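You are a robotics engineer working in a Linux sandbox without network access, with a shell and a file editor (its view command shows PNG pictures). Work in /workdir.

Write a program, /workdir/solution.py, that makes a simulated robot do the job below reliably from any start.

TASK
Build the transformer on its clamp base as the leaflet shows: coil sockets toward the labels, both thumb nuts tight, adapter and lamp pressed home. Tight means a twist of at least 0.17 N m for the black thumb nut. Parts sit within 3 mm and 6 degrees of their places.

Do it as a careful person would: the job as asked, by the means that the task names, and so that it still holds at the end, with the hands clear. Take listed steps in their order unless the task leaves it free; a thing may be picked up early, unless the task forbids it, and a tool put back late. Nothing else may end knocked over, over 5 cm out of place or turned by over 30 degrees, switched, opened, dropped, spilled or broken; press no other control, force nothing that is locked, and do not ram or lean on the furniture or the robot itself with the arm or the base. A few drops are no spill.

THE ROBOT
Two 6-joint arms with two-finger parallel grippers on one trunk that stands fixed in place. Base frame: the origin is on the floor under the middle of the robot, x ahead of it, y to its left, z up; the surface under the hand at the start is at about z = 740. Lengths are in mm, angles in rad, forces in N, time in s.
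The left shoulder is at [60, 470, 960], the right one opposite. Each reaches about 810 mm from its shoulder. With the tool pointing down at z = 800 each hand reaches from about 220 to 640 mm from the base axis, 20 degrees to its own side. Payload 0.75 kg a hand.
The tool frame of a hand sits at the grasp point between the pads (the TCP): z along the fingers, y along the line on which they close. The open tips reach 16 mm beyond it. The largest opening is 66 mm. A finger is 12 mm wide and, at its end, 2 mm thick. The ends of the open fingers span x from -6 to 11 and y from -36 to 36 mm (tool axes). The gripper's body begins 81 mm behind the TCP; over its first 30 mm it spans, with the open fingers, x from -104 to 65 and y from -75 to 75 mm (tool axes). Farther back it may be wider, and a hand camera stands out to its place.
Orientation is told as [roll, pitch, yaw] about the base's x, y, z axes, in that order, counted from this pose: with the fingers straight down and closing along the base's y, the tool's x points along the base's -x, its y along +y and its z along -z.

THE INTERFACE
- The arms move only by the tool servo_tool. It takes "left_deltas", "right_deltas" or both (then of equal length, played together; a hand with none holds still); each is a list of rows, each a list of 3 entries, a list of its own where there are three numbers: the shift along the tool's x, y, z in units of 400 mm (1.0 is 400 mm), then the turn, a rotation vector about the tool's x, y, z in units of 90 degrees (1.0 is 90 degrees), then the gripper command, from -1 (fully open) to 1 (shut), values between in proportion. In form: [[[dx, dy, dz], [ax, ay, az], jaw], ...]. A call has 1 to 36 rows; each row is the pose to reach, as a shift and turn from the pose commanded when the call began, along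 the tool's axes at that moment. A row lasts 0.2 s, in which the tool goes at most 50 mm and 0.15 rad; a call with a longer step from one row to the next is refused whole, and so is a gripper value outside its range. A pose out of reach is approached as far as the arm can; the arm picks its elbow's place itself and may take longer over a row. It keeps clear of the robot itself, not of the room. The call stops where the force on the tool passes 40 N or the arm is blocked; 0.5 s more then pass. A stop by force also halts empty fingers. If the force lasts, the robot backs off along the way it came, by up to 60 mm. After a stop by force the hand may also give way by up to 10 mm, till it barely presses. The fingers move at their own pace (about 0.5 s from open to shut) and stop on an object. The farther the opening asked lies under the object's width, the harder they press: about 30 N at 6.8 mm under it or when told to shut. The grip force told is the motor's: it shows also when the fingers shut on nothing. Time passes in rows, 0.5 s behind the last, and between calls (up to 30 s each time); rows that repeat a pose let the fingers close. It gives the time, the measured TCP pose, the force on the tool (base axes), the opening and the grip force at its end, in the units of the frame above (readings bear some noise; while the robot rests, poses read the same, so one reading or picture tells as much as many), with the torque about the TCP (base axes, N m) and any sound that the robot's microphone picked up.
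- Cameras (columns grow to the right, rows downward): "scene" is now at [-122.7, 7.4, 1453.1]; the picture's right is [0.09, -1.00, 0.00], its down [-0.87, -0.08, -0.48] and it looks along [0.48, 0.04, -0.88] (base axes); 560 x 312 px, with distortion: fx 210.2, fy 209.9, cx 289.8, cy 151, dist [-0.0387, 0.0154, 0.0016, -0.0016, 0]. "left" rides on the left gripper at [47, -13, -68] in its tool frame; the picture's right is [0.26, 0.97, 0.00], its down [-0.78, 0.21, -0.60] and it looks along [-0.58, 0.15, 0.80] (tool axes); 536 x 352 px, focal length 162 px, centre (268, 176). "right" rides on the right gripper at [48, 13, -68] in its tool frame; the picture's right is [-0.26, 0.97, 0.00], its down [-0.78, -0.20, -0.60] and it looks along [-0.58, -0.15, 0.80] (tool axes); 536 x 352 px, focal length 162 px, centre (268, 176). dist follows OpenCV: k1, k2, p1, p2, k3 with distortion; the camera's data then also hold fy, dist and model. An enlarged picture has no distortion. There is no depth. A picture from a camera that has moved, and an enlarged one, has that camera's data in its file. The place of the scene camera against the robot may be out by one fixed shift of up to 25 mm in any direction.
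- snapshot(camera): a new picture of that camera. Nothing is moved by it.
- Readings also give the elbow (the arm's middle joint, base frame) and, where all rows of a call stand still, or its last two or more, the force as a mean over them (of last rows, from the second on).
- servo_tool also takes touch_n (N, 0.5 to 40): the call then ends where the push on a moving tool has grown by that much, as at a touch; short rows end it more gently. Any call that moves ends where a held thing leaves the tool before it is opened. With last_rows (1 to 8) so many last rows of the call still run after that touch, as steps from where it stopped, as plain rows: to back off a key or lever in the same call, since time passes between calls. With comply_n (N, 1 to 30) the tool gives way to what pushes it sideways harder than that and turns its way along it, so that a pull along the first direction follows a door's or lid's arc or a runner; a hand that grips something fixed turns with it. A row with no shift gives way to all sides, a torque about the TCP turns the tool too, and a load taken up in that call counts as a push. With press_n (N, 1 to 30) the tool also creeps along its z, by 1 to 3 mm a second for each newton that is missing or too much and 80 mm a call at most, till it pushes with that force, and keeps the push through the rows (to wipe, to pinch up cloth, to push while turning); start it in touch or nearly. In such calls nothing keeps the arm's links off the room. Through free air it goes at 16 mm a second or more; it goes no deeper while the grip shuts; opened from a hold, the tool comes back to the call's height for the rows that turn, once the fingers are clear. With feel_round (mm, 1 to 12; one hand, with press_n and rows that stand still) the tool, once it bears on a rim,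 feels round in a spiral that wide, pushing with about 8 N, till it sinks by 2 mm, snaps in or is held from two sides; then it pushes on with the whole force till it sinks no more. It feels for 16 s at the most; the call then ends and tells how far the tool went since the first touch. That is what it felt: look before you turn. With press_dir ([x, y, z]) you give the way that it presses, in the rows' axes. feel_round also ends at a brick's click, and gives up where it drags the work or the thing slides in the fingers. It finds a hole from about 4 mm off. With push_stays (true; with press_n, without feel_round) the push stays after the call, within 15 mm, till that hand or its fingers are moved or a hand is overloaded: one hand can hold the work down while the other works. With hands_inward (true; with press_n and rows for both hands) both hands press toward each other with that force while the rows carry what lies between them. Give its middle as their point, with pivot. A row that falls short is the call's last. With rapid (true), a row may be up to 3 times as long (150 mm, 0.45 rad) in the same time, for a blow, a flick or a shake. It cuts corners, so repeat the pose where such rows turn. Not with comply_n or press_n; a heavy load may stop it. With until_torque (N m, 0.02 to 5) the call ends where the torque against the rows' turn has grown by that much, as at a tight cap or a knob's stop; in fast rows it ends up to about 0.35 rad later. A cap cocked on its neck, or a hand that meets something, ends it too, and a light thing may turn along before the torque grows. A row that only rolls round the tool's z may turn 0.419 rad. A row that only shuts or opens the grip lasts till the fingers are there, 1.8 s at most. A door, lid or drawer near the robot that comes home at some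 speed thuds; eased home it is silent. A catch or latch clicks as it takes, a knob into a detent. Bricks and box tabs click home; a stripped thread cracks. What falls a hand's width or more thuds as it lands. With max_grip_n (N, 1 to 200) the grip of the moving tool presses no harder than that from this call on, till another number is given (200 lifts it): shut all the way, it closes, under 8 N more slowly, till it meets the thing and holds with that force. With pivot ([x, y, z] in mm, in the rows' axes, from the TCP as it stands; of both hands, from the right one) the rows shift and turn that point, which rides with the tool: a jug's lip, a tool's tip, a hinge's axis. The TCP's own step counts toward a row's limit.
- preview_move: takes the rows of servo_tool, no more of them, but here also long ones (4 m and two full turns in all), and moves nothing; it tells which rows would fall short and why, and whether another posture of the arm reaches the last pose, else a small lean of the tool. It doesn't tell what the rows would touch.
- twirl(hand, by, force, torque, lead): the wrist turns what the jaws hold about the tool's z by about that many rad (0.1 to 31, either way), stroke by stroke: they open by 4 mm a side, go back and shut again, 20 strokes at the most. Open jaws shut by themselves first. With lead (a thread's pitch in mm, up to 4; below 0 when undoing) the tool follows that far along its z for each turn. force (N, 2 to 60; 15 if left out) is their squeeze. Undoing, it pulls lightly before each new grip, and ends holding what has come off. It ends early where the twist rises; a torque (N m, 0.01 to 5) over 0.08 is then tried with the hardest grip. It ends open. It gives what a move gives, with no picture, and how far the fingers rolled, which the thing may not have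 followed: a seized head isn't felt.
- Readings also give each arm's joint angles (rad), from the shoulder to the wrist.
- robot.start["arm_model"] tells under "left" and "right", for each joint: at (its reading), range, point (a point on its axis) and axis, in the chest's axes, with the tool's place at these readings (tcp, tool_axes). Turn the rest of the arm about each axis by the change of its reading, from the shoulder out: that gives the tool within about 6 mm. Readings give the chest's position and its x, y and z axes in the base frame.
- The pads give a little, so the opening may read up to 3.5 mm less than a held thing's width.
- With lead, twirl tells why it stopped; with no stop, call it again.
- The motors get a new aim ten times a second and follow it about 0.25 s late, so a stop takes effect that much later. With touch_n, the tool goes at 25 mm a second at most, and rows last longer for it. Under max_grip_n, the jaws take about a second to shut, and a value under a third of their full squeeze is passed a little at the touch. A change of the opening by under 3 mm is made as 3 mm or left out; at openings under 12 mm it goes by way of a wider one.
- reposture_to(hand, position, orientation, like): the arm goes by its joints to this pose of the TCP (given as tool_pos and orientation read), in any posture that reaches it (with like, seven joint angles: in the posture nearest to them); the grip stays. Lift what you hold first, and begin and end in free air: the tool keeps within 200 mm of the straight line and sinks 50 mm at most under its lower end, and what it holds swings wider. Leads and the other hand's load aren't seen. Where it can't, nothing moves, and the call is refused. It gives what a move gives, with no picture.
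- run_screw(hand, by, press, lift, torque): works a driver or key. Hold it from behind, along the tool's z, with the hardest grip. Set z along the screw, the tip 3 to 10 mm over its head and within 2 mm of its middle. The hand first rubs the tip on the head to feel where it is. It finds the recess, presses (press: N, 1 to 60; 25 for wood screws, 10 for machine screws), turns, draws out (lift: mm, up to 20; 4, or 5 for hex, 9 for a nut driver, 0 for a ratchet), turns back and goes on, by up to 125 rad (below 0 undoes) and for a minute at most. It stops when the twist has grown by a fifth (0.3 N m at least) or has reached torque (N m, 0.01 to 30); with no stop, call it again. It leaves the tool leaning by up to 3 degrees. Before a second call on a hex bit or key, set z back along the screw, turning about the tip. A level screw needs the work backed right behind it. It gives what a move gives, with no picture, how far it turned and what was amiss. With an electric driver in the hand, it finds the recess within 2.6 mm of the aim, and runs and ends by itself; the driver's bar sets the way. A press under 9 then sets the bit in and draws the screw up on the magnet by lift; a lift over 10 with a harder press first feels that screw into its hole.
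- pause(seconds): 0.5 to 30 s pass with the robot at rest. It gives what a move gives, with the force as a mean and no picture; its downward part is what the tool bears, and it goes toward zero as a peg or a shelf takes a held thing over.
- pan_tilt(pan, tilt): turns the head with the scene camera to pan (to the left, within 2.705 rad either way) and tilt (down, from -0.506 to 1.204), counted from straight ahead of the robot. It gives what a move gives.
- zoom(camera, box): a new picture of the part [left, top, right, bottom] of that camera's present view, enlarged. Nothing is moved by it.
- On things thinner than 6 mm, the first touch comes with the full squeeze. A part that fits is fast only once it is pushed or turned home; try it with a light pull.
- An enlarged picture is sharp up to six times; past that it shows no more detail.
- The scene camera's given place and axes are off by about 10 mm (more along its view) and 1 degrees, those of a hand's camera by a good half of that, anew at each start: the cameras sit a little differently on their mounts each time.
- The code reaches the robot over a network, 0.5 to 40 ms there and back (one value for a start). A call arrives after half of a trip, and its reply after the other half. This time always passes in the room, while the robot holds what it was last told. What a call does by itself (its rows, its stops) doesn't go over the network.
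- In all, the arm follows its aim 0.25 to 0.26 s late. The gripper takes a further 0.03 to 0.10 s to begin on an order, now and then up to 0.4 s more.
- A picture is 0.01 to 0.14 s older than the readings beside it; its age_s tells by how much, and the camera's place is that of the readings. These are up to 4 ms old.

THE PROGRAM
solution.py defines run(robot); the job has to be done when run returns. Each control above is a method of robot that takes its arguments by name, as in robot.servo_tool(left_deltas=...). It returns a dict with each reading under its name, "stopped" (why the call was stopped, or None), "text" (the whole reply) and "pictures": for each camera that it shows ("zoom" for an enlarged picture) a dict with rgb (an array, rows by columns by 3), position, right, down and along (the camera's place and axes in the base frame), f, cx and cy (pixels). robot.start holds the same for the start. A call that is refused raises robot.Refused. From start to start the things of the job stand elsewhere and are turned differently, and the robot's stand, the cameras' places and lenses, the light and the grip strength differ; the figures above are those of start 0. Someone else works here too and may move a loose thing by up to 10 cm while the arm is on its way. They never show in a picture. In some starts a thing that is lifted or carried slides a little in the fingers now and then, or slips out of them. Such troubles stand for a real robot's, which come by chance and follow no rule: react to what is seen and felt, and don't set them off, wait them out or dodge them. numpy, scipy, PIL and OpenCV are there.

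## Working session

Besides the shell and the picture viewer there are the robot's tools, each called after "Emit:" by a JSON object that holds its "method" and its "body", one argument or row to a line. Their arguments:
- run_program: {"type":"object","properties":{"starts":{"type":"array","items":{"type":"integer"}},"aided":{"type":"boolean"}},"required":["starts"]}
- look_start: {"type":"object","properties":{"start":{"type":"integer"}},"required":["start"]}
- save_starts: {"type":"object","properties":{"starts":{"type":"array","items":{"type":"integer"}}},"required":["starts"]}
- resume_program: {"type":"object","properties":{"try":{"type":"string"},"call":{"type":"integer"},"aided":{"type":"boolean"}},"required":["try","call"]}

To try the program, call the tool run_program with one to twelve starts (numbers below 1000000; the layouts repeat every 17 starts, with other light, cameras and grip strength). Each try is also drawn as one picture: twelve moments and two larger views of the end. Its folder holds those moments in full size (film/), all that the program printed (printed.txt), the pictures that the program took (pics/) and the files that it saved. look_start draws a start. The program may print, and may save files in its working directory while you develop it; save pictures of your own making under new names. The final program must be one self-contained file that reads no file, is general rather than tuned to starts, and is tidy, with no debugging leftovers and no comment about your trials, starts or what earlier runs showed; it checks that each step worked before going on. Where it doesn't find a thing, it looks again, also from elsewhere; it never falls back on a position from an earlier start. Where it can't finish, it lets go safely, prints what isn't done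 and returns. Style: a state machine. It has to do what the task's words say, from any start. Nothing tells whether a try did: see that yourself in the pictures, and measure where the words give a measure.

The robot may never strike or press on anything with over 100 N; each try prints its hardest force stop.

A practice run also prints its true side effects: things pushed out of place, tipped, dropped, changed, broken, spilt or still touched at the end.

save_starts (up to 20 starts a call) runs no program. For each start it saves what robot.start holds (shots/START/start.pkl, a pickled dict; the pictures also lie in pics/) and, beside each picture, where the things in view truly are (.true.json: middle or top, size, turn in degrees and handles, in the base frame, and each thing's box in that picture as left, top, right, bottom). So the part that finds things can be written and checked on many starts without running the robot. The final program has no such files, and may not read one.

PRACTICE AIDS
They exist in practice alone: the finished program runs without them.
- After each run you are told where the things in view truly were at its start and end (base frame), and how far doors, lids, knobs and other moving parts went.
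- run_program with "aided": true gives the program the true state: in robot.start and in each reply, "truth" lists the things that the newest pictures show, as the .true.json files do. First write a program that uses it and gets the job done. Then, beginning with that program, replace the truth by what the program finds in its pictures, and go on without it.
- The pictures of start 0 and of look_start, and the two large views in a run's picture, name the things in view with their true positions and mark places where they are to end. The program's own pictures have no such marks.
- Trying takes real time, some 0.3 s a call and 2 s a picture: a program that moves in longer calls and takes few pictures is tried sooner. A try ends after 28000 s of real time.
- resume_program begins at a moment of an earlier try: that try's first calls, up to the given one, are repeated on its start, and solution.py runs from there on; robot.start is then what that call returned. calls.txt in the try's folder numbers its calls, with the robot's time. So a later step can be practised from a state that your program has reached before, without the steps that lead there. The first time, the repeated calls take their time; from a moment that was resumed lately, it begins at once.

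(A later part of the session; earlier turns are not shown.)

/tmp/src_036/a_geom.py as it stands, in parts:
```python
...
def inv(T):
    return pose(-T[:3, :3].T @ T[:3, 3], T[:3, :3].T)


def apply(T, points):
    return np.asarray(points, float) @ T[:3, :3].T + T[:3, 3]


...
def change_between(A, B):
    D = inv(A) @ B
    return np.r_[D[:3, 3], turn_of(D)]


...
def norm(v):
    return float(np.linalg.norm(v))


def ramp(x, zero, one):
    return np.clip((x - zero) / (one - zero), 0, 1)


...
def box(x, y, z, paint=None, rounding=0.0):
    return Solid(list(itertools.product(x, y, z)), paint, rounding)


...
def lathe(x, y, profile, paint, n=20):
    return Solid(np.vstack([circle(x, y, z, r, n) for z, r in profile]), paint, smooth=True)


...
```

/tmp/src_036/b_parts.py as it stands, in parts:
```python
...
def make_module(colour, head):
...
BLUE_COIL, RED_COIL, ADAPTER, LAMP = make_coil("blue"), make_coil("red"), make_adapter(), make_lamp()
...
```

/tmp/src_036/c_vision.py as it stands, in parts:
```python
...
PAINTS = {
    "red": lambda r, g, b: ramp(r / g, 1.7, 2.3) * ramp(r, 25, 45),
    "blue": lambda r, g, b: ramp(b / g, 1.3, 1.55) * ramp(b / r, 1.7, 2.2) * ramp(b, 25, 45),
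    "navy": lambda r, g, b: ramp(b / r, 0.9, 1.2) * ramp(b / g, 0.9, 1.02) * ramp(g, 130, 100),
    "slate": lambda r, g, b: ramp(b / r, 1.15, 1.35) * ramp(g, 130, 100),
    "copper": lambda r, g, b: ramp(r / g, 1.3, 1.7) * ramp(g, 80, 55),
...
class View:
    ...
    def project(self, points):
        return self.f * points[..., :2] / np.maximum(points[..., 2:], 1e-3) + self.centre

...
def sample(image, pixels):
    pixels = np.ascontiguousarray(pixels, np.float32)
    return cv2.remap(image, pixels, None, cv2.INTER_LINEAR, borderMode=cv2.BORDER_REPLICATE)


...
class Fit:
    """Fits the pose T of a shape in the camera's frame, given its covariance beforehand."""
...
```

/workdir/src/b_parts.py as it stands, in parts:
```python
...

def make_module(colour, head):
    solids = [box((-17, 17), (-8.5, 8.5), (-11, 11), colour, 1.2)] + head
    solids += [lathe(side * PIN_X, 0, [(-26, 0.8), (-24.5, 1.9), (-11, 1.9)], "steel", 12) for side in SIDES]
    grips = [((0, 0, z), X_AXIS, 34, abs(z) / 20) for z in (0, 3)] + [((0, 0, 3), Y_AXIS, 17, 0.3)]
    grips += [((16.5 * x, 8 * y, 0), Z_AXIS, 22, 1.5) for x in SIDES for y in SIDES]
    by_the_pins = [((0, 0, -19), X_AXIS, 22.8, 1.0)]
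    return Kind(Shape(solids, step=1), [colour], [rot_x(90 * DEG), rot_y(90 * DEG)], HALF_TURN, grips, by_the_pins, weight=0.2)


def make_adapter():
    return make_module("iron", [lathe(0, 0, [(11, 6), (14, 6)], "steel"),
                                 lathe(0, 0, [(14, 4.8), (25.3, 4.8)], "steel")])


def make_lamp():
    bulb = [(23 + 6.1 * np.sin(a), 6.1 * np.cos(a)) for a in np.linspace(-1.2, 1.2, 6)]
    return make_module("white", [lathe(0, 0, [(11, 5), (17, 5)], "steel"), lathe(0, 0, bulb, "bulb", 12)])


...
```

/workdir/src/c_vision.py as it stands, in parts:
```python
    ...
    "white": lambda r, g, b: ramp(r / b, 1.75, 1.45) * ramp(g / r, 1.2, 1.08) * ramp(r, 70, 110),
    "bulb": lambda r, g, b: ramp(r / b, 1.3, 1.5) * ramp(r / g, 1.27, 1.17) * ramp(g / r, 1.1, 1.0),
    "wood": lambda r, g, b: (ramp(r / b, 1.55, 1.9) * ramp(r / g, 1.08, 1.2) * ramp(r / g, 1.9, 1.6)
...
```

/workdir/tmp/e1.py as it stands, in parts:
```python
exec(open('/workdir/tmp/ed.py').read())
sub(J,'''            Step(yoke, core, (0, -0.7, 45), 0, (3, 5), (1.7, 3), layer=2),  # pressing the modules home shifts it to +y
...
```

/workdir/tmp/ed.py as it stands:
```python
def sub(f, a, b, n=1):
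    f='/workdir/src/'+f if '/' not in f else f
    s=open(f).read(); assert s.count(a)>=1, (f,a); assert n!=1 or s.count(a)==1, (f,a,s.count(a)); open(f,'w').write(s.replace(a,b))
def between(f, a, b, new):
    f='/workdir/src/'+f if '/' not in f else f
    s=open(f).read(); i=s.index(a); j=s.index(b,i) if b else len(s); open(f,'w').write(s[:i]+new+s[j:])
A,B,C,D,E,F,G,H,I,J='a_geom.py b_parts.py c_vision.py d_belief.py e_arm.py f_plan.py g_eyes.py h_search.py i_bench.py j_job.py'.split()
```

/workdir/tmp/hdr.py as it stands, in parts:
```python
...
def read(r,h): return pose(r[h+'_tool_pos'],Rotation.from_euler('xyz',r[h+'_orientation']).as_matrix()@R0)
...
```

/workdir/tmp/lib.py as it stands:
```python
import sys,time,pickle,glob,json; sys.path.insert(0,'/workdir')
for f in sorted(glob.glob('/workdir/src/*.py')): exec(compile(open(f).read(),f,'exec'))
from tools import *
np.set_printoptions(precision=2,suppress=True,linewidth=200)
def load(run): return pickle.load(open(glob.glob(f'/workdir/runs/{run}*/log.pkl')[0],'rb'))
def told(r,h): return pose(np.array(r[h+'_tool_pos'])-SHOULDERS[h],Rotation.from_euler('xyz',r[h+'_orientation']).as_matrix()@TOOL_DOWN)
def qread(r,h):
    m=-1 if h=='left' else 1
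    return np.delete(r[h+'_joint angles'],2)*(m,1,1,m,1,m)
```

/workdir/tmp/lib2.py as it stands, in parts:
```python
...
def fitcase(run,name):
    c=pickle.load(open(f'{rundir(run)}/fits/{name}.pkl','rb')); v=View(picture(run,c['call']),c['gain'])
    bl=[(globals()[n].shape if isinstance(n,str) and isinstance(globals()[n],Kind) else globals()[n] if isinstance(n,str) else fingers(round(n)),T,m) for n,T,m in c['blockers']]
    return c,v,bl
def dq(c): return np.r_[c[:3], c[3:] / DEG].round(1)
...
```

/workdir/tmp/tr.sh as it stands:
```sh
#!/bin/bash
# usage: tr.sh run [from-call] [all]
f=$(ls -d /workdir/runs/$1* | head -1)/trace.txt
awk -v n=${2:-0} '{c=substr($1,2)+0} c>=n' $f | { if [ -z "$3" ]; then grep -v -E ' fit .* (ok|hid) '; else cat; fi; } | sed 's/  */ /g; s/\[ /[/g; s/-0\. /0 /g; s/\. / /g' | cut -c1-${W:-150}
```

Emit:
{"method": "run_program", "body": {
  "starts": [41,46,47,51,52,53,54,55,56,57],
  "aided": true
}}

```text
start 41: the program ran to its end; ended at 1064 s after 909 calls; force stops 0; side effects: none; picture: runs/036_start41/film.png
truly, at the start (base frame, mm): horseshoe core middle [324.0, 245.0, 784.0], turned -14.0 degrees; iron yoke middle [273.0, 64.0, 750.0], turned 95.0 degrees; clamp bar middle [522.0, 265.0, 764.0], turned -90.0 degrees; blue coil middle [442.0, -156.0, 771.0], turned 86.0 degrees; red coil middle [433.0, -95.0, 771.0], turned -90.0 degrees; black thumb nut middle [569.0, -143.0, 756.0], turned 105.0 degrees; black thumb nut middle [345.0, -170.0, 756.0], turned 90.0 degrees; coax adapter middle [475.0, -287.0, 748.0], turned 170.0 degrees; white lamp module middle [602.0, -246.0, 748.0], turned 177.0 degrees; clamp base middle [445.0, 70.0, 813.0], turned -90.0 degrees; transformer kit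 board middle [435.0, 70.0, 754.0], turned -90.0 degrees; transformer leaflet middle [715.0, 204.0, 873.0], turned -83.0 degrees
truly, at the end (base frame, mm): horseshoe core middle [445.0, 69.0, 798.0], turned -90.0 degrees; iron yoke middle [446.0, 69.0, 843.0], turned -90.0 degrees; clamp bar middle [446.0, 70.0, 858.0], turned 90.0 degrees; blue coil middle [433.0, 105.0, 805.0], turned -91.0 degrees; red coil middle [433.0, 34.0, 805.0], turned -90.0 degrees; black thumb nut middle [446.0, 152.0, 871.0], turned -178.0 degrees; black thumb nut middle [445.0, -12.0, 871.0], turned -56.0 degrees; coax adapter middle [409.0, 106.0, 815.0], turned 89.0 degrees; white lamp module middle [408.0, 33.0, 817.0], turned 90.0 degrees; orange resistor module middle [528.0, 598.0, 767.0], turned -90.0 degrees; brown resistor module middle [528.0, 643.0, 767.0], turned -90.0 degrees; link module middle [579.0, 598.0, 767.0], turned -90.0 degrees; transistor module middle [528.0, 688.0, 767.0], turned -90.0 degrees; link module middle [579.0, 643.0, 767.0], turned -90.0 degrees
core: it does not go down
The transformer is built.

start 46: the program ran to its end; ended at 1176 s after 1028 calls; force stops 0; side effects: none; picture: runs/036_start46/film.png
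truly, at the start (base frame, mm): horseshoe core middle [471.0, 265.0, 784.0], turned -94.0 degrees; iron yoke middle [375.0, 265.0, 759.0], turned -90.0 degrees; clamp bar middle [522.0, 265.0, 764.0], turned -90.0 degrees; blue coil middle [433.0, -180.0, 771.0], turned -90.0 degrees; red coil middle [474.0, -94.0, 771.0], turned -91.0 degrees; black thumb nut middle [632.0, -119.0, 747.0], turned -166.0 degrees; black thumb nut middle [345.0, -170.0, 756.0], turned 90.0 degrees; coax adapter middle [382.0, -263.0, 748.0], turned -110.0 degrees; white lamp module middle [592.0, -173.0, 748.0], turned 177.0 degrees; clamp base middle [445.0, 70.0, 813.0], turned -90.0 degrees; transformer kit board middle [435.0, 70.0, 754.0], turned -90.0 degrees; transformer leaflet middle [720.0, 128.0, 873.0], turned -93.0 degrees
truly, at the end (base frame, mm): horseshoe core middle [445.0, 70.0, 798.0], turned 90.0 degrees; iron yoke middle [446.0, 70.0, 843.0], turned -89.0 degrees; clamp bar middle [444.0, 70.0, 858.0], turned -90.0 degrees; blue coil middle [432.0, 106.0, 805.0], turned -90.0 degrees; red coil middle [433.0, 35.0, 805.0], turned -90.0 degrees; black thumb nut middle [444.0, 152.0, 871.0], turned 149.0 degrees; black thumb nut middle [445.0, -12.0, 871.0], turned 26.0 degrees; coax adapter middle [408.0, 106.0, 815.0], turned 90.0 degrees; white lamp module middle [349.0, -147.0, 757.0], turned 21.0 degrees; orange resistor module middle [528.0, 598.0, 767.0], turned -90.0 degrees; brown resistor module middle [528.0, 643.0, 767.0], turned -90.0 degrees; link module middle [579.0, 598.0, 767.0], turned -90.0 degrees; transistor module middle [528.0, 688.0, 767.0], turned -90.0 degrees
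lamp: it is not where it was
lamp: it is not where it was
lamp: it is not where it was
lamp: it is not where it was
lamp: it is not where it was
lamp: it is not where it was
lamp: it is not where it was
lamp: it is not where it was
lamp: it is not where it was
lamp: it is not where it was
lamp: it is not where it was
lamp: it is not where it was
Not done: lamp

start 47: the program ran to its end; ended at 1167 s after 950 calls; force stops 0; side effects: none; picture: runs/036_start47/film.png
truly, at the start (base frame, mm): horseshoe core middle [450.0, 265.0, 784.0], turned -90.0 degrees; iron yoke middle [314.0, 242.0, 759.0], turned 110.0 degrees; clamp bar middle [522.0, 265.0, 764.0], turned -90.0 degrees; blue coil middle [417.0, -158.0, 771.0], turned 5.0 degrees; red coil middle [541.0, -272.0, 767.0], turned 150.0 degrees; black thumb nut middle [626.0, -100.0, 747.0], turned -115.0 degrees; black thumb nut middle [345.0, -170.0, 756.0], turned 90.0 degrees; coax adapter middle [389.0, -257.0, 750.0], turned -173.0 degrees; white lamp module middle [489.0, -115.0, 757.0], turned 109.0 degrees; clamp base middle [445.0, 70.0, 813.0], turned -90.0 degrees; transformer kit board middle [435.0, 70.0, 754.0], turned -90.0 degrees
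truly, at the end (base frame, mm): horseshoe core middle [445.0, 70.0, 798.0], turned 90.0 degrees; iron yoke middle [446.0, 70.0, 843.0], turned -90.0 degrees; clamp bar middle [446.0, 70.0, 858.0], turned 90.0 degrees; blue coil middle [432.0, 106.0, 805.0], turned -91.0 degrees; red coil middle [433.0, 35.0, 805.0], turned -90.0 degrees; black thumb nut middle [445.0, 152.0, 871.0], turned 173.0 degrees; black thumb nut middle [445.0, -12.0, 871.0], turned 168.0 degrees; coax adapter middle [408.0, 107.0, 815.0], turned 89.0 degrees; white lamp module middle [404.0, -135.0, 757.0], turned 20.0 degrees; orange resistor module middle [528.0, 598.0, 767.0], turned -90.0 degrees; brown resistor module middle [529.0, 643.0, 767.0], turned -90.0 degrees; link module middle [579.0, 598.0, 767.0], turned -90.0 degrees; transistor module middle [529.0, 688.0, 767.0], turned -90.0 degrees
lamp: it is not where it was
lamp: it is not where it was
lamp: it is not where it was
lamp: it is not where it was
lamp: it is not where it was
lamp: it is not where it was
lamp: it is not where it was
lamp: it is not where it was
lamp: it is not where it was
lamp: it is not where it was
lamp: it is not where it was
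lamp: it is not where it was
Not done: lamp

start 51: the program ran to its end; ended at 939 s after 784 calls; force stops 0; side effects: none; picture: runs/036_start51/film.png
truly, at the start (base frame, mm): horseshoe core middle [450.0, 265.0, 784.0], turned -90.0 degrees; iron yoke middle [334.0, 255.0, 759.0], turned 29.0 degrees; clamp bar middle [522.0, 265.0, 764.0], turned -90.0 degrees; blue coil middle [432.0, -180.0, 771.0], turned -90.0 degrees; red coil middle [437.0, -98.0, 771.0], turned 81.0 degrees; black thumb nut middle [324.0, -232.0, 756.0], turned 83.0 degrees; black thumb nut middle [345.0, -170.0, 756.0], turned 90.0 degrees; coax adapter middle [478.0, -247.0, 755.0], turned -67.0 degrees; white lamp module middle [302.0, -26.0, 757.0], turned 141.0 degrees; clamp base middle [445.0, 70.0, 813.0], turned -90.0 degrees; transformer kit board middle [435.0, 70.0, 754.0], turned -90.0 degrees
truly, at the end (base frame, mm): horseshoe core middle [444.0, 69.0, 798.0], turned 90.0 degrees; iron yoke middle [442.0, 69.0, 843.0], turned 89.0 degrees; clamp bar middle [445.0, 70.0, 858.0], turned 90.0 degrees; blue coil middle [431.0, 105.0, 805.0], turned -91.0 degrees; red coil middle [431.0, 34.0, 805.0], turned -90.0 degrees; black thumb nut middle [445.0, -13.0, 871.0], turned -66.0 degrees; black thumb nut middle [445.0, 151.0, 871.0], turned 46.0 degrees; coax adapter middle [407.0, 105.0, 815.0], turned 89.0 degrees; white lamp module middle [407.0, 33.0, 817.0], turned 90.0 degrees; orange resistor module middle [528.0, 598.0, 767.0], turned -90.0 degrees; brown resistor module middle [529.0, 643.0, 767.0], turned -90.0 degrees; link module middle [579.0, 598.0, 767.0], turned -90.0 degrees; transistor module middle [529.0, 688.0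, 767.0], turned -90.0 degrees
adapter: it is not where it was
The transformer is built.

start 52: the program ran to its end; ended at 898 s after 783 calls; force stops 1, the hardest at 40 N; side effects: none; picture: runs/036_start52/film.png
truly, at the start (base frame, mm): horseshoe core middle [308.0, -2.0, 775.0], turned 85.0 degrees; iron yoke middle [640.0, 185.0, 750.0], turned -91.0 degrees; clamp bar middle [572.0, 215.0, 764.0], turned -90.0 degrees; blue coil middle [482.0, -230.0, 771.0], turned -90.0 degrees; red coil middle [355.0, -307.0, 769.0], turned -31.0 degrees; black thumb nut middle [488.0, -173.0, 756.0], turned -48.0 degrees; black thumb nut middle [395.0, -220.0, 756.0], turned 90.0 degrees; coax adapter middle [446.0, -328.0, 748.0], turned 158.0 degrees; white lamp module middle [644.0, -246.0, 748.0], turned -44.0 degrees; clamp base middle [495.0, 20.0, 813.0], turned -90.0 degrees; transformer kit board middle [485.0, 20.0, 754.0], turned -90.0 degrees
truly, at the end (base frame, mm): horseshoe core middle [490.0, 16.0, 798.0], turned 90.0 degrees; iron yoke middle [489.0, 15.0, 843.0], turned 90.0 degrees; clamp bar middle [491.0, 16.0, 858.0], turned -90.0 degrees; blue coil middle [478.0, 51.0, 805.0], turned -91.0 degrees; red coil middle [477.0, -20.0, 805.0], turned -90.0 degrees; black thumb nut middle [491.0, 98.0, 871.0], turned -44.0 degrees; black thumb nut middle [490.0, -66.0, 871.0], turned -147.0 degrees; coax adapter middle [454.0, 51.0, 815.0], turned 89.0 degrees; white lamp module middle [453.0, -20.0, 817.0], turned 90.0 degrees; orange resistor module middle [578.0, 548.0, 767.0], turned -90.0 degrees; brown resistor module middle [579.0, 593.0, 767.0], turned -90.0 degrees; transistor module middle [579.0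, 638.0, 767.0], turned -90.0 degrees
lamp: the right arm was stopped: stopped in row 3 (right hand): the force on the tool passed its limit at 40 N (the readings are from after the stop); the commanded pose is now the measured one
The transformer is built.

start 53: the program ran to its end; ended at 955 s after 868 calls; force stops 0; side effects: none; picture: runs/036_start53/film.png
truly, at the start (base frame, mm): horseshoe core middle [500.0, 215.0, 784.0], turned -90.0 degrees; iron yoke middle [323.0, 224.0, 750.0], turned -76.0 degrees; clamp bar middle [572.0, 215.0, 764.0], turned -90.0 degrees; blue coil middle [469.0, -227.0, 771.0], turned 136.0 degrees; red coil middle [635.0, -190.0, 768.0], turned 180.0 degrees; black thumb nut middle [353.0, -153.0, 756.0], turned 128.0 degrees; black thumb nut middle [384.0, -262.0, 756.0], turned -161.0 degrees; coax adapter middle [575.0, -241.0, 779.0], turned -90.0 degrees; white lamp module middle [647.0, -281.0, 748.0], turned -111.0 degrees; clamp base middle [495.0, 20.0, 813.0], turned -90.0 degrees; transformer kit board middle [485.0, 20.0, 754.0], turned -90.0 degrees
truly, at the end (base frame, mm): horseshoe core middle [494.0, 20.0, 798.0], turned -90.0 degrees; iron yoke middle [494.0, 20.0, 843.0], turned 91.0 degrees; clamp bar middle [494.0, 19.0, 858.0], turned -90.0 degrees; blue coil middle [482.0, 54.0, 805.0], turned -89.0 degrees; red coil middle [482.0, -16.0, 805.0], turned -90.0 degrees; black thumb nut middle [494.0, 102.0, 871.0], turned 12.0 degrees; black thumb nut middle [494.0, -62.0, 871.0], turned -166.0 degrees; coax adapter middle [457.0, 54.0, 815.0], turned -89.0 degrees; white lamp module middle [457.0, -16.0, 817.0], turned 90.0 degrees; orange resistor module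 middle [578.0, 548.0, 767.0], turned -90.0 degrees; brown resistor module middle [579.0, 593.0, 767.0], turned -90.0 degrees
core: it does not go down
thumb nut: it has slipped from the fingers
The transformer is built.

start 54: the program ran to its end; ended at 1006 s after 908 calls; force stops 0; side effects: none; picture: runs/036_start54/film.png
truly, at the start (base frame, mm): horseshoe core middle [613.0, -40.0, 750.0], turned -87.0 degrees; iron yoke middle [408.0, 176.0, 759.0], turned 161.0 degrees; clamp bar middle [522.0, 165.0, 764.0], turned -90.0 degrees; blue coil middle [432.0, -280.0, 771.0], turned -90.0 degrees; red coil middle [655.0, -188.0, 762.0], turned -157.0 degrees; black thumb nut middle [272.0, -159.0, 747.0], turned 11.0 degrees; black thumb nut middle [345.0, -270.0, 756.0], turned 90.0 degrees; coax adapter middle [370.0, -336.0, 757.0], turned -126.0 degrees; white lamp module middle [559.0, -206.0, 757.0], turned 77.0 degrees; clamp base middle [445.0, -30.0, 813.0], turned -90.0 degrees; transformer kit board middle [435.0, -30.0, 754.0], turned -90.0 degrees
truly, at the end (base frame, mm): horseshoe core middle [445.0, -29.0, 798.0], turned -90.0 degrees; iron yoke middle [446.0, -31.0, 843.0], turned -90.0 degrees; clamp bar middle [445.0, -30.0, 858.0], turned -90.0 degrees; blue coil middle [432.0, 5.0, 805.0], turned -90.0 degrees; red coil middle [432.0, -65.0, 805.0], turned -90.0 degrees; black thumb nut middle [445.0, 52.0, 871.0], turned -116.0 degrees; black thumb nut middle [445.0, -112.0, 871.0], turned -58.0 degrees; coax adapter middle [408.0, 5.0, 815.0], turned 90.0 degrees; white lamp module middle [408.0, -66.0, 817.0], turned 90.0 degrees; orange resistor module middle [528.0, 498.0, 767.0], turned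 -90.0 degrees; brown resistor module middle [529.0, 543.0, 767.0], turned -90.0 degrees; transistor module middle [529.0, 588.0, 767.0], turned -90.0 degrees; link module middle [579.0, 498.0, 767.0], turned -90.0 degrees; link module middle [580.0, 543.0, 767.0], turned -90.0 degrees; orange resistor module middle [580.0, 588.0, 767.0], turned -90.0 degrees
core: it comes down on the rim
core: it does not go down
core: it does not go down
core: it does not go down
The transformer is built.

start 55: the program ran to its end; ended at 1121 s after 931 calls; force stops 0; side effects: none; picture: runs/036_start55/film.png
truly, at the start (base frame, mm): horseshoe core middle [617.0, 148.0, 750.0], turned 93.0 degrees; iron yoke middle [412.0, 285.0, 759.0], turned -108.0 degrees; clamp bar middle [522.0, 265.0, 764.0], turned -90.0 degrees; blue coil middle [432.0, -180.0, 771.0], turned -90.0 degrees; red coil middle [432.0, -95.0, 771.0], turned -90.0 degrees; black thumb nut middle [636.0, -120.0, 747.0], turned -30.0 degrees; black thumb nut middle [345.0, -170.0, 756.0], turned 90.0 degrees; coax adapter middle [461.0, -257.0, 753.0], turned -151.0 degrees; white lamp module middle [608.0, -199.0, 748.0], turned 150.0 degrees; clamp base middle [445.0, 70.0, 813.0], turned -90.0 degrees; transformer kit board middle [435.0, 70.0, 754.0], turned -90.0 degrees
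truly, at the end (base frame, mm): horseshoe core middle [445.0, 69.0, 798.0], turned 90.0 degrees; iron yoke middle [446.0, 69.0, 843.0], turned -89.0 degrees; clamp bar middle [445.0, 69.0, 858.0], turned 90.0 degrees; blue coil middle [432.0, 105.0, 805.0], turned -90.0 degrees; red coil middle [433.0, 35.0, 805.0], turned -90.0 degrees; black thumb nut middle [445.0, 152.0, 871.0], turned -84.0 degrees; black thumb nut middle [445.0, -12.0, 871.0], turned -64.0 degrees; coax adapter middle [408.0, 106.0, 815.0], turned 90.0 degrees; white lamp module middle [347.0, -106.0, 757.0], turned 40.0 degrees; orange resistor module middle [528.0, 598.0, 767.0], turned -90.0 degrees; brown resistor module middle [529.0, 643.0, 767.0], turned -90.0 degrees; link module middle [579.0, 598.0, 767.0], turned -90.0 degrees; transistor module middle [529.0, 688.0, 767.0], turned -90.0 degrees
lamp: it is not where it was
lamp: it is not where it was
lamp: it is not where it was
lamp: it is not where it was
lamp: it is not where it was
lamp: it is not where it was
lamp: it is not where it was
lamp: it is not where it was
lamp: it is not where it was
lamp: it is not where it was
lamp: it is not where it was
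lamp: it is not where it was
Not done: lamp

start 56: the program ran to its end; ended at 1312 s after 1232 calls; force stops 1, the hardest at 40 N; side effects: none; picture: runs/036_start56/film.png
truly, at the start (base frame, mm): horseshoe core middle [400.0, 315.0, 784.0], turned -90.0 degrees; iron yoke middle [275.0, 347.0, 759.0], turned 105.0 degrees; clamp bar middle [472.0, 315.0, 764.0], turned -90.0 degrees; blue coil middle [382.0, -130.0, 771.0], turned -90.0 degrees; red coil middle [382.0, -45.0, 771.0], turned -90.0 degrees; black thumb nut middle [504.0, -50.0, 756.0], turned 75.0 degrees; black thumb nut middle [295.0, -120.0, 756.0], turned 90.0 degrees; coax adapter middle [398.0, -233.0, 748.0], turned 82.0 degrees; white lamp module middle [450.0, -51.0, 757.0], turned -47.0 degrees; clamp base middle [395.0, 120.0, 813.0], turned -90.0 degrees; transformer kit board middle [385.0, 120.0, 754.0], turned -90.0 degrees; transformer leaflet middle [659.0, 282.0, 873.0], turned -84.0 degrees; blue cloth middle [714.0, -175.0, 763.0], its own corners [[737.0, -133.0, 741.0], [785.0, -245.0, 746.0], [607.0, -210.0, 741.0], [656.0, -51.0, 747.0]], 20% lying open
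truly, at the end (base frame, mm): horseshoe core middle [393.0, 120.0, 798.0], turned 89.0 degrees; iron yoke middle [392.0, 119.0, 843.0], turned 89.0 degrees; clamp bar middle [394.0, 120.0, 858.0], turned -91.0 degrees; blue coil middle [381.0, 155.0, 805.0], turned -91.0 degrees; red coil middle [380.0, 86.0, 805.0], turned -93.0 degrees; black thumb nut middle [395.0, 203.0, 871.0], turned 18.0 degrees; black thumb nut middle [393.0, 39.0, 871.0], turned 23.0 degrees; coax adapter middle [357.0, 155.0, 815.0], turned 89.0 degrees; white lamp module middle [355.0, 87.0, 818.0], turned 87.0 degrees; orange resistor module middle [478.0, 648.0, 767.0], turned -90.0 degrees; brown resistor module middle [479.0, 693.0, 767.0], turned -90.0 degrees; link module middle [529.0, 648.0, 767.0], turned -90.0 degrees; link module middle [530.0, 693.0, 767.0], turned -90.0 degrees
core: the left arm was stopped: stopped in row 6 (left hand): the held thing left the tool; the commanded pose is now the measured one
bar: it does not go down
lamp: it is not where it was
lamp: it is not where it was
lamp: it is not where it was
lamp: it is not where it was
lamp: it is not where it was
lamp: it is not where it was
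lamp: it is not between the fingers
lamp: it is not between the fingers
lamp: it is not between the fingers
The transformer is built.

start 57: the program ran to its end; ended at 1166 s after 1034 calls; force stops 0; side effects: none; picture: runs/036_start57/film.png
truly, at the start (base frame, mm): horseshoe core middle [431.0, 292.0, 784.0], turned 91.0 degrees; iron yoke middle [326.0, 249.0, 759.0], turned 22.0 degrees; clamp bar middle [522.0, 265.0, 764.0], turned -90.0 degrees; blue coil middle [433.0, -180.0, 771.0], turned -90.0 degrees; red coil middle [480.0, -93.0, 771.0], turned 178.0 degrees; black thumb nut middle [298.0, -295.0, 747.0], turned 159.0 degrees; black thumb nut middle [335.0, -213.0, 756.0], turned 73.0 degrees; coax adapter middle [509.0, -234.0, 757.0], turned 88.0 degrees; white lamp module middle [593.0, -123.0, 748.0], turned -164.0 degrees; clamp base middle [445.0, 70.0, 813.0], turned -90.0 degrees; transformer kit board middle [435.0, 70.0, 754.0], turned -90.0 degrees
truly, at the end (base frame, mm): horseshoe core middle [444.0, 69.0, 798.0], turned -90.0 degrees; iron yoke middle [445.0, 69.0, 843.0], turned 90.0 degrees; clamp bar middle [445.0, 69.0, 858.0], turned 90.0 degrees; blue coil middle [432.0, 105.0, 805.0], turned -90.0 degrees; red coil middle [432.0, 33.0, 805.0], turned -87.0 degrees; black thumb nut middle [444.0, -12.0, 871.0], turned -21.0 degrees; black thumb nut middle [445.0, 152.0, 871.0], turned 93.0 degrees; coax adapter middle [407.0, 105.0, 815.0], turned 90.0 degrees; white lamp module middle [408.0, 32.0, 817.0], turned 93.0 degrees; orange resistor module middle [528.0, 598.0, 767.0], turned -90.0 degrees; brown resistor module middle [528.0, 643.0, 767.0], turned -90.0 degrees; link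 module middle [579.0, 598.0, 767.0], turned -90.0 degrees; transistor module middle [528.0, 688.0, 767.0], turned -90.0 degrees
core: it does not go down
blue coil: the left arm was stopped: stopped in row 6 (left hand): the held thing left the tool; the commanded pose is now the measured one
yoke: the left arm was stopped: stopped in row 6 (left hand): the held thing left the tool; the commanded pose is now the measured one
thumb nut: it does not go down
lamp: it is not where it was
lamp: it is not where it was
lamp: it is not where it was
lamp: it is not where it was
The transformer is built.
```

```bash
cd /workdir && for r in 036_start55 036_start57 036_start46; do n=$(grep -m1 "SETBACK lamp" runs/$r/trace.txt | sed 's/\[\([0-9]*\) .*/\1/'); echo $r $n; W=140 tmp/tr.sh $r $((n-12)) all | grep -v "fit . \(base\|board\|red\|blue\|bar\|core\|yoke\|thumb\|adapter\|leaflet\)" | head -16; done
```

```text
036_start55 754
[743 907s] fit r lamp ok n126 s0.55 v0.88 m0 [-0.1 0 0.1 0.2 0 0 ]
[749 912s] fit r lamp ok n152 s0.61 v1.00 m0 [0.2 0.5 0.3 0 -0.4 0.2]
[749 912s] == choose (1457)
[749 912s] lamp right at [345.4 -105.9 757.5 85.9 31.4 31.5] grasp [0 10.7 8.7 105.7 -105.7 35.9] rest False
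[749 912s] == approach (1457)
[752 919s] fit r lamp ok n136 s0.41 v1.00 m8 [-0.5 0.4 -1.4 -0.7 -1 -0.6]
[754 919s] locate right lamp False 0.57 [344.9 -105.5 757.4 85.7 30.7 31.2] 0.43
[754 919s] locate right lamp True 0.57 [344.9 -105.5 757.4 85.7 30.7 31.2] 0.43
[754 919s] SETBACK lamp it is not where it was
[754 919s] == recover (1471)
[755 923s] == search (1477)
[765 929s] locate scene lamp False 1.3 [345.5 -105.7 757.5 86 31.3 31.3] 0.67
[765 929s] fit s lamp ok n134 s0.69 v1.00 m1 [2.6 -0.6 -4.1 0.1 0 0 ]
[765 929s] == check (1489)
[765 929s] == choose (1489)
[765 929s] lamp right at [344.7 -106.2 757.5 86 31.4 31.4] grasp [0 10.7 8.7 105.7 -105.7 35.9] rest False
036_start57 911
[900 1010s] fit r lamp ok n53 s0.82 v0.23 m0 [0.1 0.2 0 0 0.1 -0.1]
[906 1015s] fit r lamp ok n92 s0.70 v0.54 m1 [0.8 1 -0.2 -0.2 -0.6 -0.1]
[906 1015s] == choose (1710)
[906 1015s] lamp right at [352.8 -192.7 757.5 86 31.1 31.2] grasp [0 7.7 10 110.4 -110.4 29.6] rest False
[906 1015s] == approach (1710)
[909 1022s] fit r lamp ok n124 s0.38 v1.00 m6 [-0.8 0.7 -1.7 -0.2 -0.8 -1.7]
[911 1022s] locate right lamp False 0.47 [352.1 -192.1 757.4 86.2 29.6 30.1] 0.38
[911 1022s] locate right lamp True 0.69 [411 120.5 757.5 64.3 -76.6 -76.6] 0.34
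[911 1022s] SETBACK lamp it is not where it was
[911 1022s] == recover (1723)
[912 1027s] == search (1730)
[922 1033s] locate scene lamp False 1.35 [353.1 -196.8 757.5 87.8 23.5 23.5] 0.67
[922 1033s] fit s lamp ok n137 s0.68 v1.00 m1 [2.7 -1.2 -4.1 0.1 0 0 ]
[922 1033s] == check (1744)
[922 1033s] == choose (1744)
[922 1033s] lamp right at [353.6 -193.8 757.5 86.1 31.1 31.2] grasp [0 10.7 8.7 105.7 -105.7 35.9] rest False
036_start46 851
[840 935s] fit r lamp ok n68 s0.79 v0.28 m1 [0.2 0 -0.2 -0.1 0.5 -0.3]
[846 941s] fit r lamp ok n112 s0.68 v0.60 m1 [-0.6 0.4 -0.1 -0.3 -1 0.7]
[846 941s] == choose (1579)
[846 941s] lamp right at [347.8 -149.3 757.6 88.8 16.1 16.4] grasp [0 10.7 8.7 105.7 -105.7 35.9] rest False
[846 941s] == approach (1579)
[849 948s] fit r lamp ok n118 s0.35 v1.00 m3 [-0.2 0.2 -1 -0.6 -0.3 -0.7]
[851 948s] locate right lamp False 0.53 [347.7 -148.8 757.5 88.7 15.6 15.8] 0.39
[851 948s] locate right lamp True 0.71 [407.4 63.3 769.7 87.6 23.4 23.6] 0.45
[851 948s] SETBACK lamp it is not where it was
[851 948s] == recover (1594)
[852 953s] == search (1599)
[862 959s] locate scene lamp False 1.24 [349.5 -149.5 757.5 89 15.7 15.7] 0.64
[862 959s] fit s lamp ok n130 s0.65 v1.00 m1 [2.5 -0.8 -4 0 -0.1 0.1]
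[862 959s] == check (1613)
[862 959s] == choose (1613)
[862 959s] lamp right at [347.4 -149.2 757.5 88.8 16.7 16.8] grasp [0 10.7 8.7 105.7 -105.7 35.9] rest False
```

```bash
cd /workdir && rm -f tmp/a.png; python tools.py tmp/a.png 3 0.7 runs/036_start55/fits/0752_right.jpg runs/036_start57/fits/0909_right.jpg runs/036_start46/fits/0849_right.jpg; cat src/h_search.py; sed -n '/^def fitcase/,/^def /p' tmp/lib2.py; cat tmp/t40.py
```

```text
# ---------------------------------------------------------------------------
# Finding a thing anywhere in a view
# ---------------------------------------------------------------------------

@functools.lru_cache
def lying_turns(kind):
    """The different turns in which a thing can lie, each with a cost for being unusual."""
    turns = {}
    for (rank, rest), k in itertools.product(enumerate(kind.rests), range(36)):
        R = rot_z(k * 10 * DEG) @ rest
        turns.setdefault(max(tuple((R @ twin).round(2).ravel() + 0.0) for twin in kind.twins), (R, 0.06 * min(rank, 2)))
    return list(turns.values())


def fill(image, pixels, value):
    hull = cv2.convexHull((pixels.clip(-2e4, 2e4) * 16).astype(np.int32))
    cv2.fillConvexPoly(image, hull, value, cv2.LINE_8, 4)


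class Search:
    """Matches a kind's silhouettes to the colours that nothing known explains, then fits its edges.

    With on_things, the coloured faces of the known things count as a ground on which it may lie."""

    def __init__(self, view, eye, kind, ground, blockers, on_things=False):
        self.view, self.eye, self.kind, self.ground, self.blockers = view, eye, kind, ground, blockers
        wood, mat = view.paint("wood"), view.paint("mat")
        self.unexplained, backdrop = np.ones_like(mat), np.zeros_like(mat)
        for shape, place, _ in blockers:
            for solid in shape.solids:
                seen, coloured = apply(place, solid.corners), on_things and solid.paint in ("navy", "red", "blue")
                if seen[:, 2].max() > 10:
                    fill(backdrop if coloured else self.unexplained, view.project(seen), int(coloured))
        self.unexplained = cv2.erode(self.unexplained, np.ones((3, 3), np.uint8))
        if on_things:
            backdrop *= np.max([view.paint(name) for name in {"slate", "red", "blue"} - set(kind.colours)], 0)
        bare = mat if kind is BOARD else np.max([wood, mat, backdrop], 0)
        colour = np.max([view.paint(name) for name in kind.colours], 0) * (1 - backdrop)
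        self.merits = cv2.merge([1.5 * colour - 0.5 - 0.5 * bare, 0.6 - 1.2 * bare, -colour]) * self.unexplained[..., None]
        self.colour = colour * self.unexplained * self._table(np.maximum(wood, mat))

    @staticmethod
    def _table(bare):
        """Which pixels lie within the outline of the mat and the board."""
        count, labels, stats, _ = cv2.connectedComponentsWithStats((cv2.blur(bare, (9, 9)) > 0.6).astype(np.uint8))
        table = np.zeros_like(bare)
        if count > 1:
            large = 1 + np.flatnonzero(stats[1:, 4] > 0.1 * stats[1:, 4].max())
            fill(table, np.argwhere(np.isin(labels, large))[:, ::-1], 1)
        return table

    def point(self, pixel, height):
        """Where the line of sight through a pixel reaches a height."""
        ray = self.eye[:3, :3] @ self.view.rays(pixel)
        return self.eye[:3, 3] + ray * (height - self.eye[2, 3]) / min(ray[2], -0.05)

    def pixels_per_mm(self, point):
        return self.view.f / norm(point - self.eye[:3, 3])

    def seeds(self, count):
        """Pixels in the middle of patches of the right colour and about the right size."""
        height = BOARD_TOP + np.ptp(self.kind.shape.corners, axis=0).min() / 2
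        size = np.sqrt(np.sort(np.ptp(self.kind.shape.corners, axis=0))[1:].prod())
        shrink = max(size * self.pixels_per_mm(self.point(self.view.size / 2, height)) / 16, 1)
        small = cv2.resize(self.colour, None, fx=1 / shrink, fy=1 / shrink, interpolation=cv2.INTER_AREA)
        blurred = [cv2.GaussianBlur(small, (0, 0), sigma, borderType=cv2.BORDER_CONSTANT) for sigma in (4, 12)]
        response, found = blurred[0] - 0.8 * blurred[1], []
        while len(found) < count and response.max() > 0.05:
            cell = np.unravel_index(response.argmax(), response.shape)[::-1]
            cv2.circle(response, cell, 11, 0, -1)
            pixel = (np.array(cell) + 0.5) * shrink - 0.5
            x, y, _ = self.point(pixel, height)
            if 170 < x < (1100 if self.kind is LEAFLET else 780) and abs(y) < 500:
                found.append(pixel)
        return found

    def lying(self, pixel, R, floor):
        """The pose with the turn R whose middle is seen at the pixel."""
        middle = R @ self.kind.shape.middle
        return pose(self.point(pixel, floor + middle[2] - (self.kind.skin @ R[2]).min()) - middle, R)

    def match(self, poses, reach):
        """For poses near each other: their best merits, and where their middles are then seen."""
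        shape, back = self.kind.shape, inv(self.eye)
        middle = apply(poses[0], shape.middle)
        scale = min(30 / (shape.radius * self.pixels_per_mm(middle)), 1)
        half, reach = 44, int(30 * reach)
        centre = self.view.project(apply(back, middle))
        levels = int(np.log2(1 / scale))
        merits = self.merits[::2 ** levels, ::2 ** levels]
        warp = np.c_[scale * 2 ** levels * np.eye(2), half + reach - scale * centre]
        patch = cv2.warpAffine(merits, warp, (2 * (half + reach) + 1,) * 2)
        for T in poses:
            seen = back @ T
            origin = self.view.project(apply(seen, shape.middle))
            stamp = np.zeros((2 * half + 1, 2 * half + 1, 3), np.float32)
            for solid in sorted(shape.solids, key=lambda s: -norm(apply(seen, s.middle))):
                trim = solid.paint in ("steel", "bulb") and self.kind is not BAR
                fill(stamp, (self.view.project(apply(seen, solid.corners)) - origin) * scale + half, (1 - trim, trim, 0))
            whole = stamp.sum(2)
            stamp[..., 2] = cv2.dilate(whole, np.ones((7, 7), np.uint8)) - whole
            _, merit, _, at = cv2.minMaxLoc(cv2.matchTemplate(patch, stamp, cv2.TM_CCORR))
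            yield merit / max(whole.sum(), 1), centre + (np.array(at) - reach) / scale

    def rest(self, pixel, R, ceiling=np.inf):
        """Where a thing seen at the pixel with about the turn R rests, and how well that is known."""
        T = self.lying(pixel, R, BOARD_TOP if np.isinf(ceiling) else ceiling)
        for _ in range(3):
            T, flat = self.ground.settle(self.kind, pose(T[:3, 3], R), ceiling)
            middle = apply(T, self.kind.shape.middle)
            T = shifted(T, self.point(pixel, middle[2]) - middle)
        size = max(self.kind.shape.radius / 40, 1)
        height, tilt = (0.3 / size, 0.4 / size ** 2) if flat else (1.5, 4)
        return T, spread((2.5 * size, 2.5 * size, height), (tilt, tilt, 8), T)

    def rests(self, pixel, R):
        """The same for each of the levels that pass closely under the line of sight."""
        line = np.array([self.point(pixel, height) for height in np.arange(TABLE_TOP, TABLE_TOP + 160, 2)])
        floors = self.ground.under(line)
        levels, counts = np.unique(floors[np.abs(line[:, 2] - floors - 18) < 14].round(1), return_counts=True)
        found = [self.rest(pixel, R)]
        for level in levels[counts > 2][:3]:
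            T, covariance = self.rest(pixel, R, level)
            if not any(same_place(self.kind, T, other, 5, 6) for other, _ in found):
                found.append((T, covariance))
        return found

    def best(self, camera_doubt, favourites, decoys, riders):
        """The best (rating, pose, covariance, fit) of all.

        favourites: (pose, covariance) to try as well.  decoys: points where the thing is not.
        riders: (shape, pose on the thing) of what is built on it."""
        turns, guesses = lying_turns(self.kind), []
        for seed in self.seeds(6 + len(decoys)):
            if any(norm(self.point(seed, decoy[2]) - decoy) < 15 for decoy in decoys):
                continue
            floor = float(self.ground.under(self.point(seed, BOARD_TOP)))
            matches = self.match([self.lying(seed, R, min(floor, BOARD_TOP)) for R, _ in turns], 0.8)
            guesses += [(merit - cost, pixel, R, cost) for (merit, pixel), (R, cost) in zip(matches, turns)]
        guesses.sort(key=lambda guess: -guess[0])
        tries, results, taken = [(T, covariance, -0.15) for T, covariance in favourites], [(0, None, None, None)], []
        for merit, pixel, R, cost in guesses:
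            if merit < max(guesses[0][0] - 0.25, 0.1) or len(taken) >= 6:
                break
            T = self.lying(pixel, R, BOARD_TOP)
            if not any(same_place(self.kind, T, other, 0.6 * self.kind.shape.radius, 35) for other in taken):
                taken.append(T)
                tries += [(*rest, cost) for rest in self.rests(pixel, R)]
        for T, covariance, cost in tries:
            seen = inv(self.eye) @ T
            across = adjoint(inv(seen))
            blockers = self.blockers + [(shape, seen @ place, 3) for shape, place in riders]
            fit = Fit(self.view, self.kind.shape, seen, covariance + across @ camera_doubt @ across.T, blockers)
            if fit.count > 12:
                merit, _ = next(self.match([self.eye @ fit.T], 0))
                results.append((merit + fit.support * min(fit.visible + 0.4, 1) - cost, T, covariance, fit))
        return max(results, key=lambda result: result[0])


def mismatch(kind, T, goal):
    """By how many mm and degrees the pose T misses goal, or a twin of goal."""
    angle = min(norm(turn_of(T[:3, :3].T @ goal[:3, :3] @ twin)) for twin in kind.twins)
    return norm(apply(T, kind.shape.middle) - apply(goal, kind.shape.middle)), angle / DEG


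def same_place(kind, T, other, distance, angle):
    return bool((np.array(mismatch(kind, T, other)) < (distance, angle)).all())
def fitcase(run,name):
    c=pickle.load(open(f'{rundir(run)}/fits/{name}.pkl','rb')); v=View(picture(run,c['call']),c['gain'])
    bl=[(globals()[n].shape if isinstance(n,str) and isinstance(globals()[n],Kind) else globals()[n] if isinstance(n,str) else fingers(round(n)),T,m) for n,T,m in c['blockers']]
    return c,v,bl
def dq(c): return np.r_[c[:3], c[3:] / DEG].round(1)
exec(open('/workdir/tmp/lib2.py').read())
import sys
run=sys.argv[1]; ims=[]
for name in sys.argv[2:]:
    c,v,bl=fitcase(run,name)
    print(name,'prior sd',dq(np.sqrt(np.diag(c['cov']))))
    res=[]
    for k,(cov) in enumerate([c['cov'],3*c['cov']+spread(4,2),3*c['cov']+spread(4,4),3*c['cov']+spread(6,6)]):
      for seed in range(3):
        f=Fit(v,globals()[c['kind']].shape,c['T'],cov,bl,seed=seed)
        print(k,seed,round(f.support,2),round(f.count),dq(f.change), round(f.change@np.linalg.solve(c['cov'],f.change)))
        res.append(f)
    ims.append(draw(v,[max(res,key=lambda f:f.support)],1.2))
cv2.imwrite('/workdir/tmp/a.png',np.hstack(ims))
```

View /workdir/tmp/a.png

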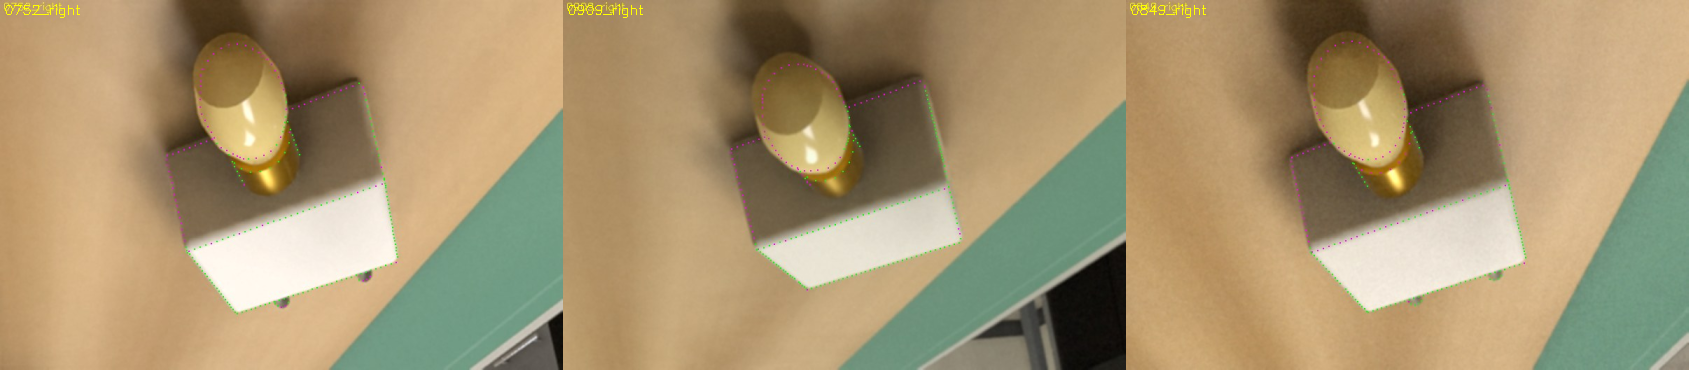

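```bash
cd /workdir && cat > tmp/t50.py <<'EOF'
exec(open('/workdir/tmp/lib2.py').read())
import sys
for run,name in (('036_start55','0752_right_0'),('036_start57','0909_right_0'),('036_start46','0849_right_0'),('035_start46','0892_right_0'),('035_start47','0813_right_0')):
    c,v,bl=fitcase(run,name); T=c['found']
    def col(pts):
        p=v.project(apply(T,np.array(pts,float))); x=sample(v.rgb,p[None])[0]+4
        return ' '.join(f'({r:.0f} {r/g:.2f} {r/b:.2f})' for r,g,b in x)
    up=1 if (inv(T)[:3,3][1]>0) else -1
    print(run,'face',col([(x,y*up,11) for x in (-14,14) for y in (-6,0,6)]))
    print('   wood',col([(x,-8.5*up,z) for x,z in ((-20,11),(20,11),(-12,14),(12,14),(0,32),(30,20),(-30,20))]))
    print('   bulb',col([(0,0,29),(0,5*up,24)]),'brass',col([(0,5*up,13),(3.5,3.5*up,13)]))
EOF
python tmp/t50.py
```

```text
036_start55 face (89 1.26 1.84) (100 1.25 1.85) (111 1.24 1.76) (90 1.24 1.82) (105 1.24 1.76) (110 1.23 1.73)
   wood (166 1.27 1.85) (139 1.25 1.73) (82 1.40 2.29) (80 1.34 2.30) (65 1.46 2.71) (200 1.25 1.81) (202 1.24 1.75)
   bulb (124 1.38 3.17) (271 1.11 1.42) brass (179 1.35 4.17) (87 1.46 3.91)
036_start57 face (72 1.22 1.74) (83 1.18 1.76) (90 1.16 1.68) (81 1.19 1.75) (93 1.20 1.75) (97 1.19 1.73)
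   wood (128 1.27 1.93) (133 1.21 1.68) (61 1.37 2.35) (72 1.28 2.03) (80 1.31 2.21) (157 1.27 1.98) (155 1.25 1.85)
   bulb (110 1.30 2.88) (252 0.99 1.15) brass (133 1.31 3.67) (81 1.29 2.24)
036_start46 face (84 1.22 1.81) (95 1.22 1.78) (106 1.23 1.82) (81 1.20 1.71) (94 1.22 1.68) (102 1.24 1.69)
   wood (167 1.24 1.74) (132 1.30 1.93) (73 1.37 2.33) (93 1.32 2.08) (55 1.45 2.84) (171 1.30 2.01) (198 1.20 1.65)
   bulb (123 1.34 2.97) (209 1.16 1.97) brass (149 1.37 4.41) (86 1.40 2.91)
035_start46 face (90 1.18 1.55) (105 1.16 1.51) (110 1.16 1.47) (62 1.15 1.69) (73 1.23 1.65) (88 1.18 1.60)
   wood (141 1.33 2.17) (87 1.35 2.60) (116 1.35 2.06) (68 1.34 2.49) (131 1.36 2.28) (117 1.35 2.21) (156 1.31 2.06)
   bulb (94 1.32 2.85) (168 1.22 2.32) brass (96 1.57 8.78) (105 1.44 3.75)
035_start47 face (97 1.15 1.42) (103 1.13 1.35) (104 1.11 1.33) (57 1.18 1.59) (68 1.17 1.53) (77 1.14 1.50)
   wood (126 1.29 2.02) (106 1.32 2.16) (108 1.29 2.02) (67 1.37 2.41) (70 1.42 2.44) (123 1.30 2.14) (137 1.32 2.24)
   bulb (93 1.30 2.71) (159 1.18 2.11) brass (119 1.57 9.17) (92 1.40 3.45)
```

```bash
cd /workdir && cat > tmp/e2.py <<'EOF'
exec(open('/workdir/tmp/ed.py').read())
sub(C,'''    "bulb": lambda''','''    "ivory": lambda r, g, b: np.maximum(PAINTS["white"](r, g, b), 0.55 * ramp(r / b, 2.2, 1.9) * ramp(g / r, 1.2, 1.08) * ramp(r, 135, 115)),
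    "bulb": lambda''')
sub(B,'''def make_module(colour, head):
    solids = [box((-17, 17), (-8.5, 8.5), (-11, 11), colour, 1.2)] + head''','''def make_module(colour, paint, head):
    solids = [box((-17, 17), (-8.5, 8.5), (-11, 11), paint, 1.2)] + head''')
sub(B,'''make_module("iron", [lathe(0, 0, [(11, 6), (14, 6)], "steel"),
                                 lathe(''','''make_module("iron", "iron", [lathe(0, 0, [(11, 6), (14, 6)], "steel"),
                                        lathe(''')
sub(B,'make_module("white", [','make_module("white", "ivory", [')
EOF
python tmp/e2.py; head -12 tmp/lib2.py; cat > tmp/t51.py <<'EOF'
exec(open('/workdir/tmp/lib2.py').read())
import sys,glob,os,random
random.seed(0)
for run,name in (('036_start55','0752_right_0'),('036_start57','0909_right_0'),('036_start46','0849_right_0'),('035_start46','0892_right_0'),('035_start47','0813_right_0')):
    c,v,bl=fitcase(run,name); f=Fit(v,LAMP.shape,c['T'],c['cov'],bl); print(run,round(c['support'],2),round(f.support,2),dq(change_between(c['found'],f.T)))
old,new,dd=[],[],[]
fs=[p for p in glob.glob('runs/036_*/fits/*.pkl') if int(os.path.basename(p)[:4])>650]
random.shuffle(fs)
for p in fs:
    c=pickle.load(open(p,'rb'))
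    if c['kind']!='LAMP' or c['cam']=='scene': continue
    run=p.split('/')[1]
    try: c,v,bl=fitcase(run,os.path.basename(p)[:-4])
    except Exception: continue
    if abs(v.size[0]-536)>1: continue
    f=Fit(v,LAMP.shape,c['T'],c['cov'],bl); old.append(c['support']); new.append(f.support); dd.append(norm(change_between(c['found'],f.T)[:3]))
    if len(old)>150: break
old,new=np.array(old),np.array(new)
for lo,hi in((0,.15),(.15,.3),(.3,.45),(.45,.6),(.6,1)):
    m=(old>=lo)&(old<hi)
    if m.any(): print(lo,hi,m.sum(),np.percentile(new[m],[0,50,100]),np.percentile(np.array(dd)[m],[50,90]))
EOF
python tmp/t51.py
```

```text
import os
exec(open('/workdir/tmp/lib.py').read())
say=lambda *a:None
def rundir(run): return glob.glob(f'/workdir/runs/{run}*')[0]
def picture(run,call):
    d=rundir(run); log=load(run); z=[i for i,l in enumerate(log) if l[0]=='zoom']
    files=sorted(glob.glob(d+'/pics/*_zoom.png'),key=lambda f:int(os.path.basename(f).split('_')[0]))
    files=files[len(files)-len(z):]
    p=dict(log[call][2]['pictures']['zoom']); p['rgb']=cv2.imread(files[z.index(call)])[...,::-1]; return p
def fitcase(run,name):
    c=pickle.load(open(f'{rundir(run)}/fits/{name}.pkl','rb')); v=View(picture(run,c['call']),c['gain'])
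    bl=[(globals()[n].shape if isinstance(n,str) and isinstance(globals()[n],Kind) else globals()[n] if isinstance(n,str) else fingers(round(n)),T,m) for n,T,m in c['blockers']]
036_start55 0.41 0.52 [-0.1  0.2  0.7  1.   0.5 -0.4]
036_start57 0.38 0.45 [-0.   0.2  0.4  0.  -0.2 -0. ]
036_start46 0.35 0.51 [-0.   0.1  0.4  0.8 -0.1  0.1]
035_start46 0.39 0.45 [ 0.  -0.1 -0.1 -0.   0.1 -0. ]
035_start47 0.35 0.41 [ 0.  -0.1 -0.2 -0.   0.   0. ]
0 0.15 2 [0. 0. 0.] [0. 0.]
0.15 0.3 1 [0.24 0.24 0.24] [1.42 1.42]
0.3 0.45 44 [0.41 0.5  0.64] [0.2  0.81]
0.45 0.6 41 [0.47 0.57 0.65] [0.04 0.19]
0.6 1 63 [0.6  0.68 0.81] [0.01 0.05]
```

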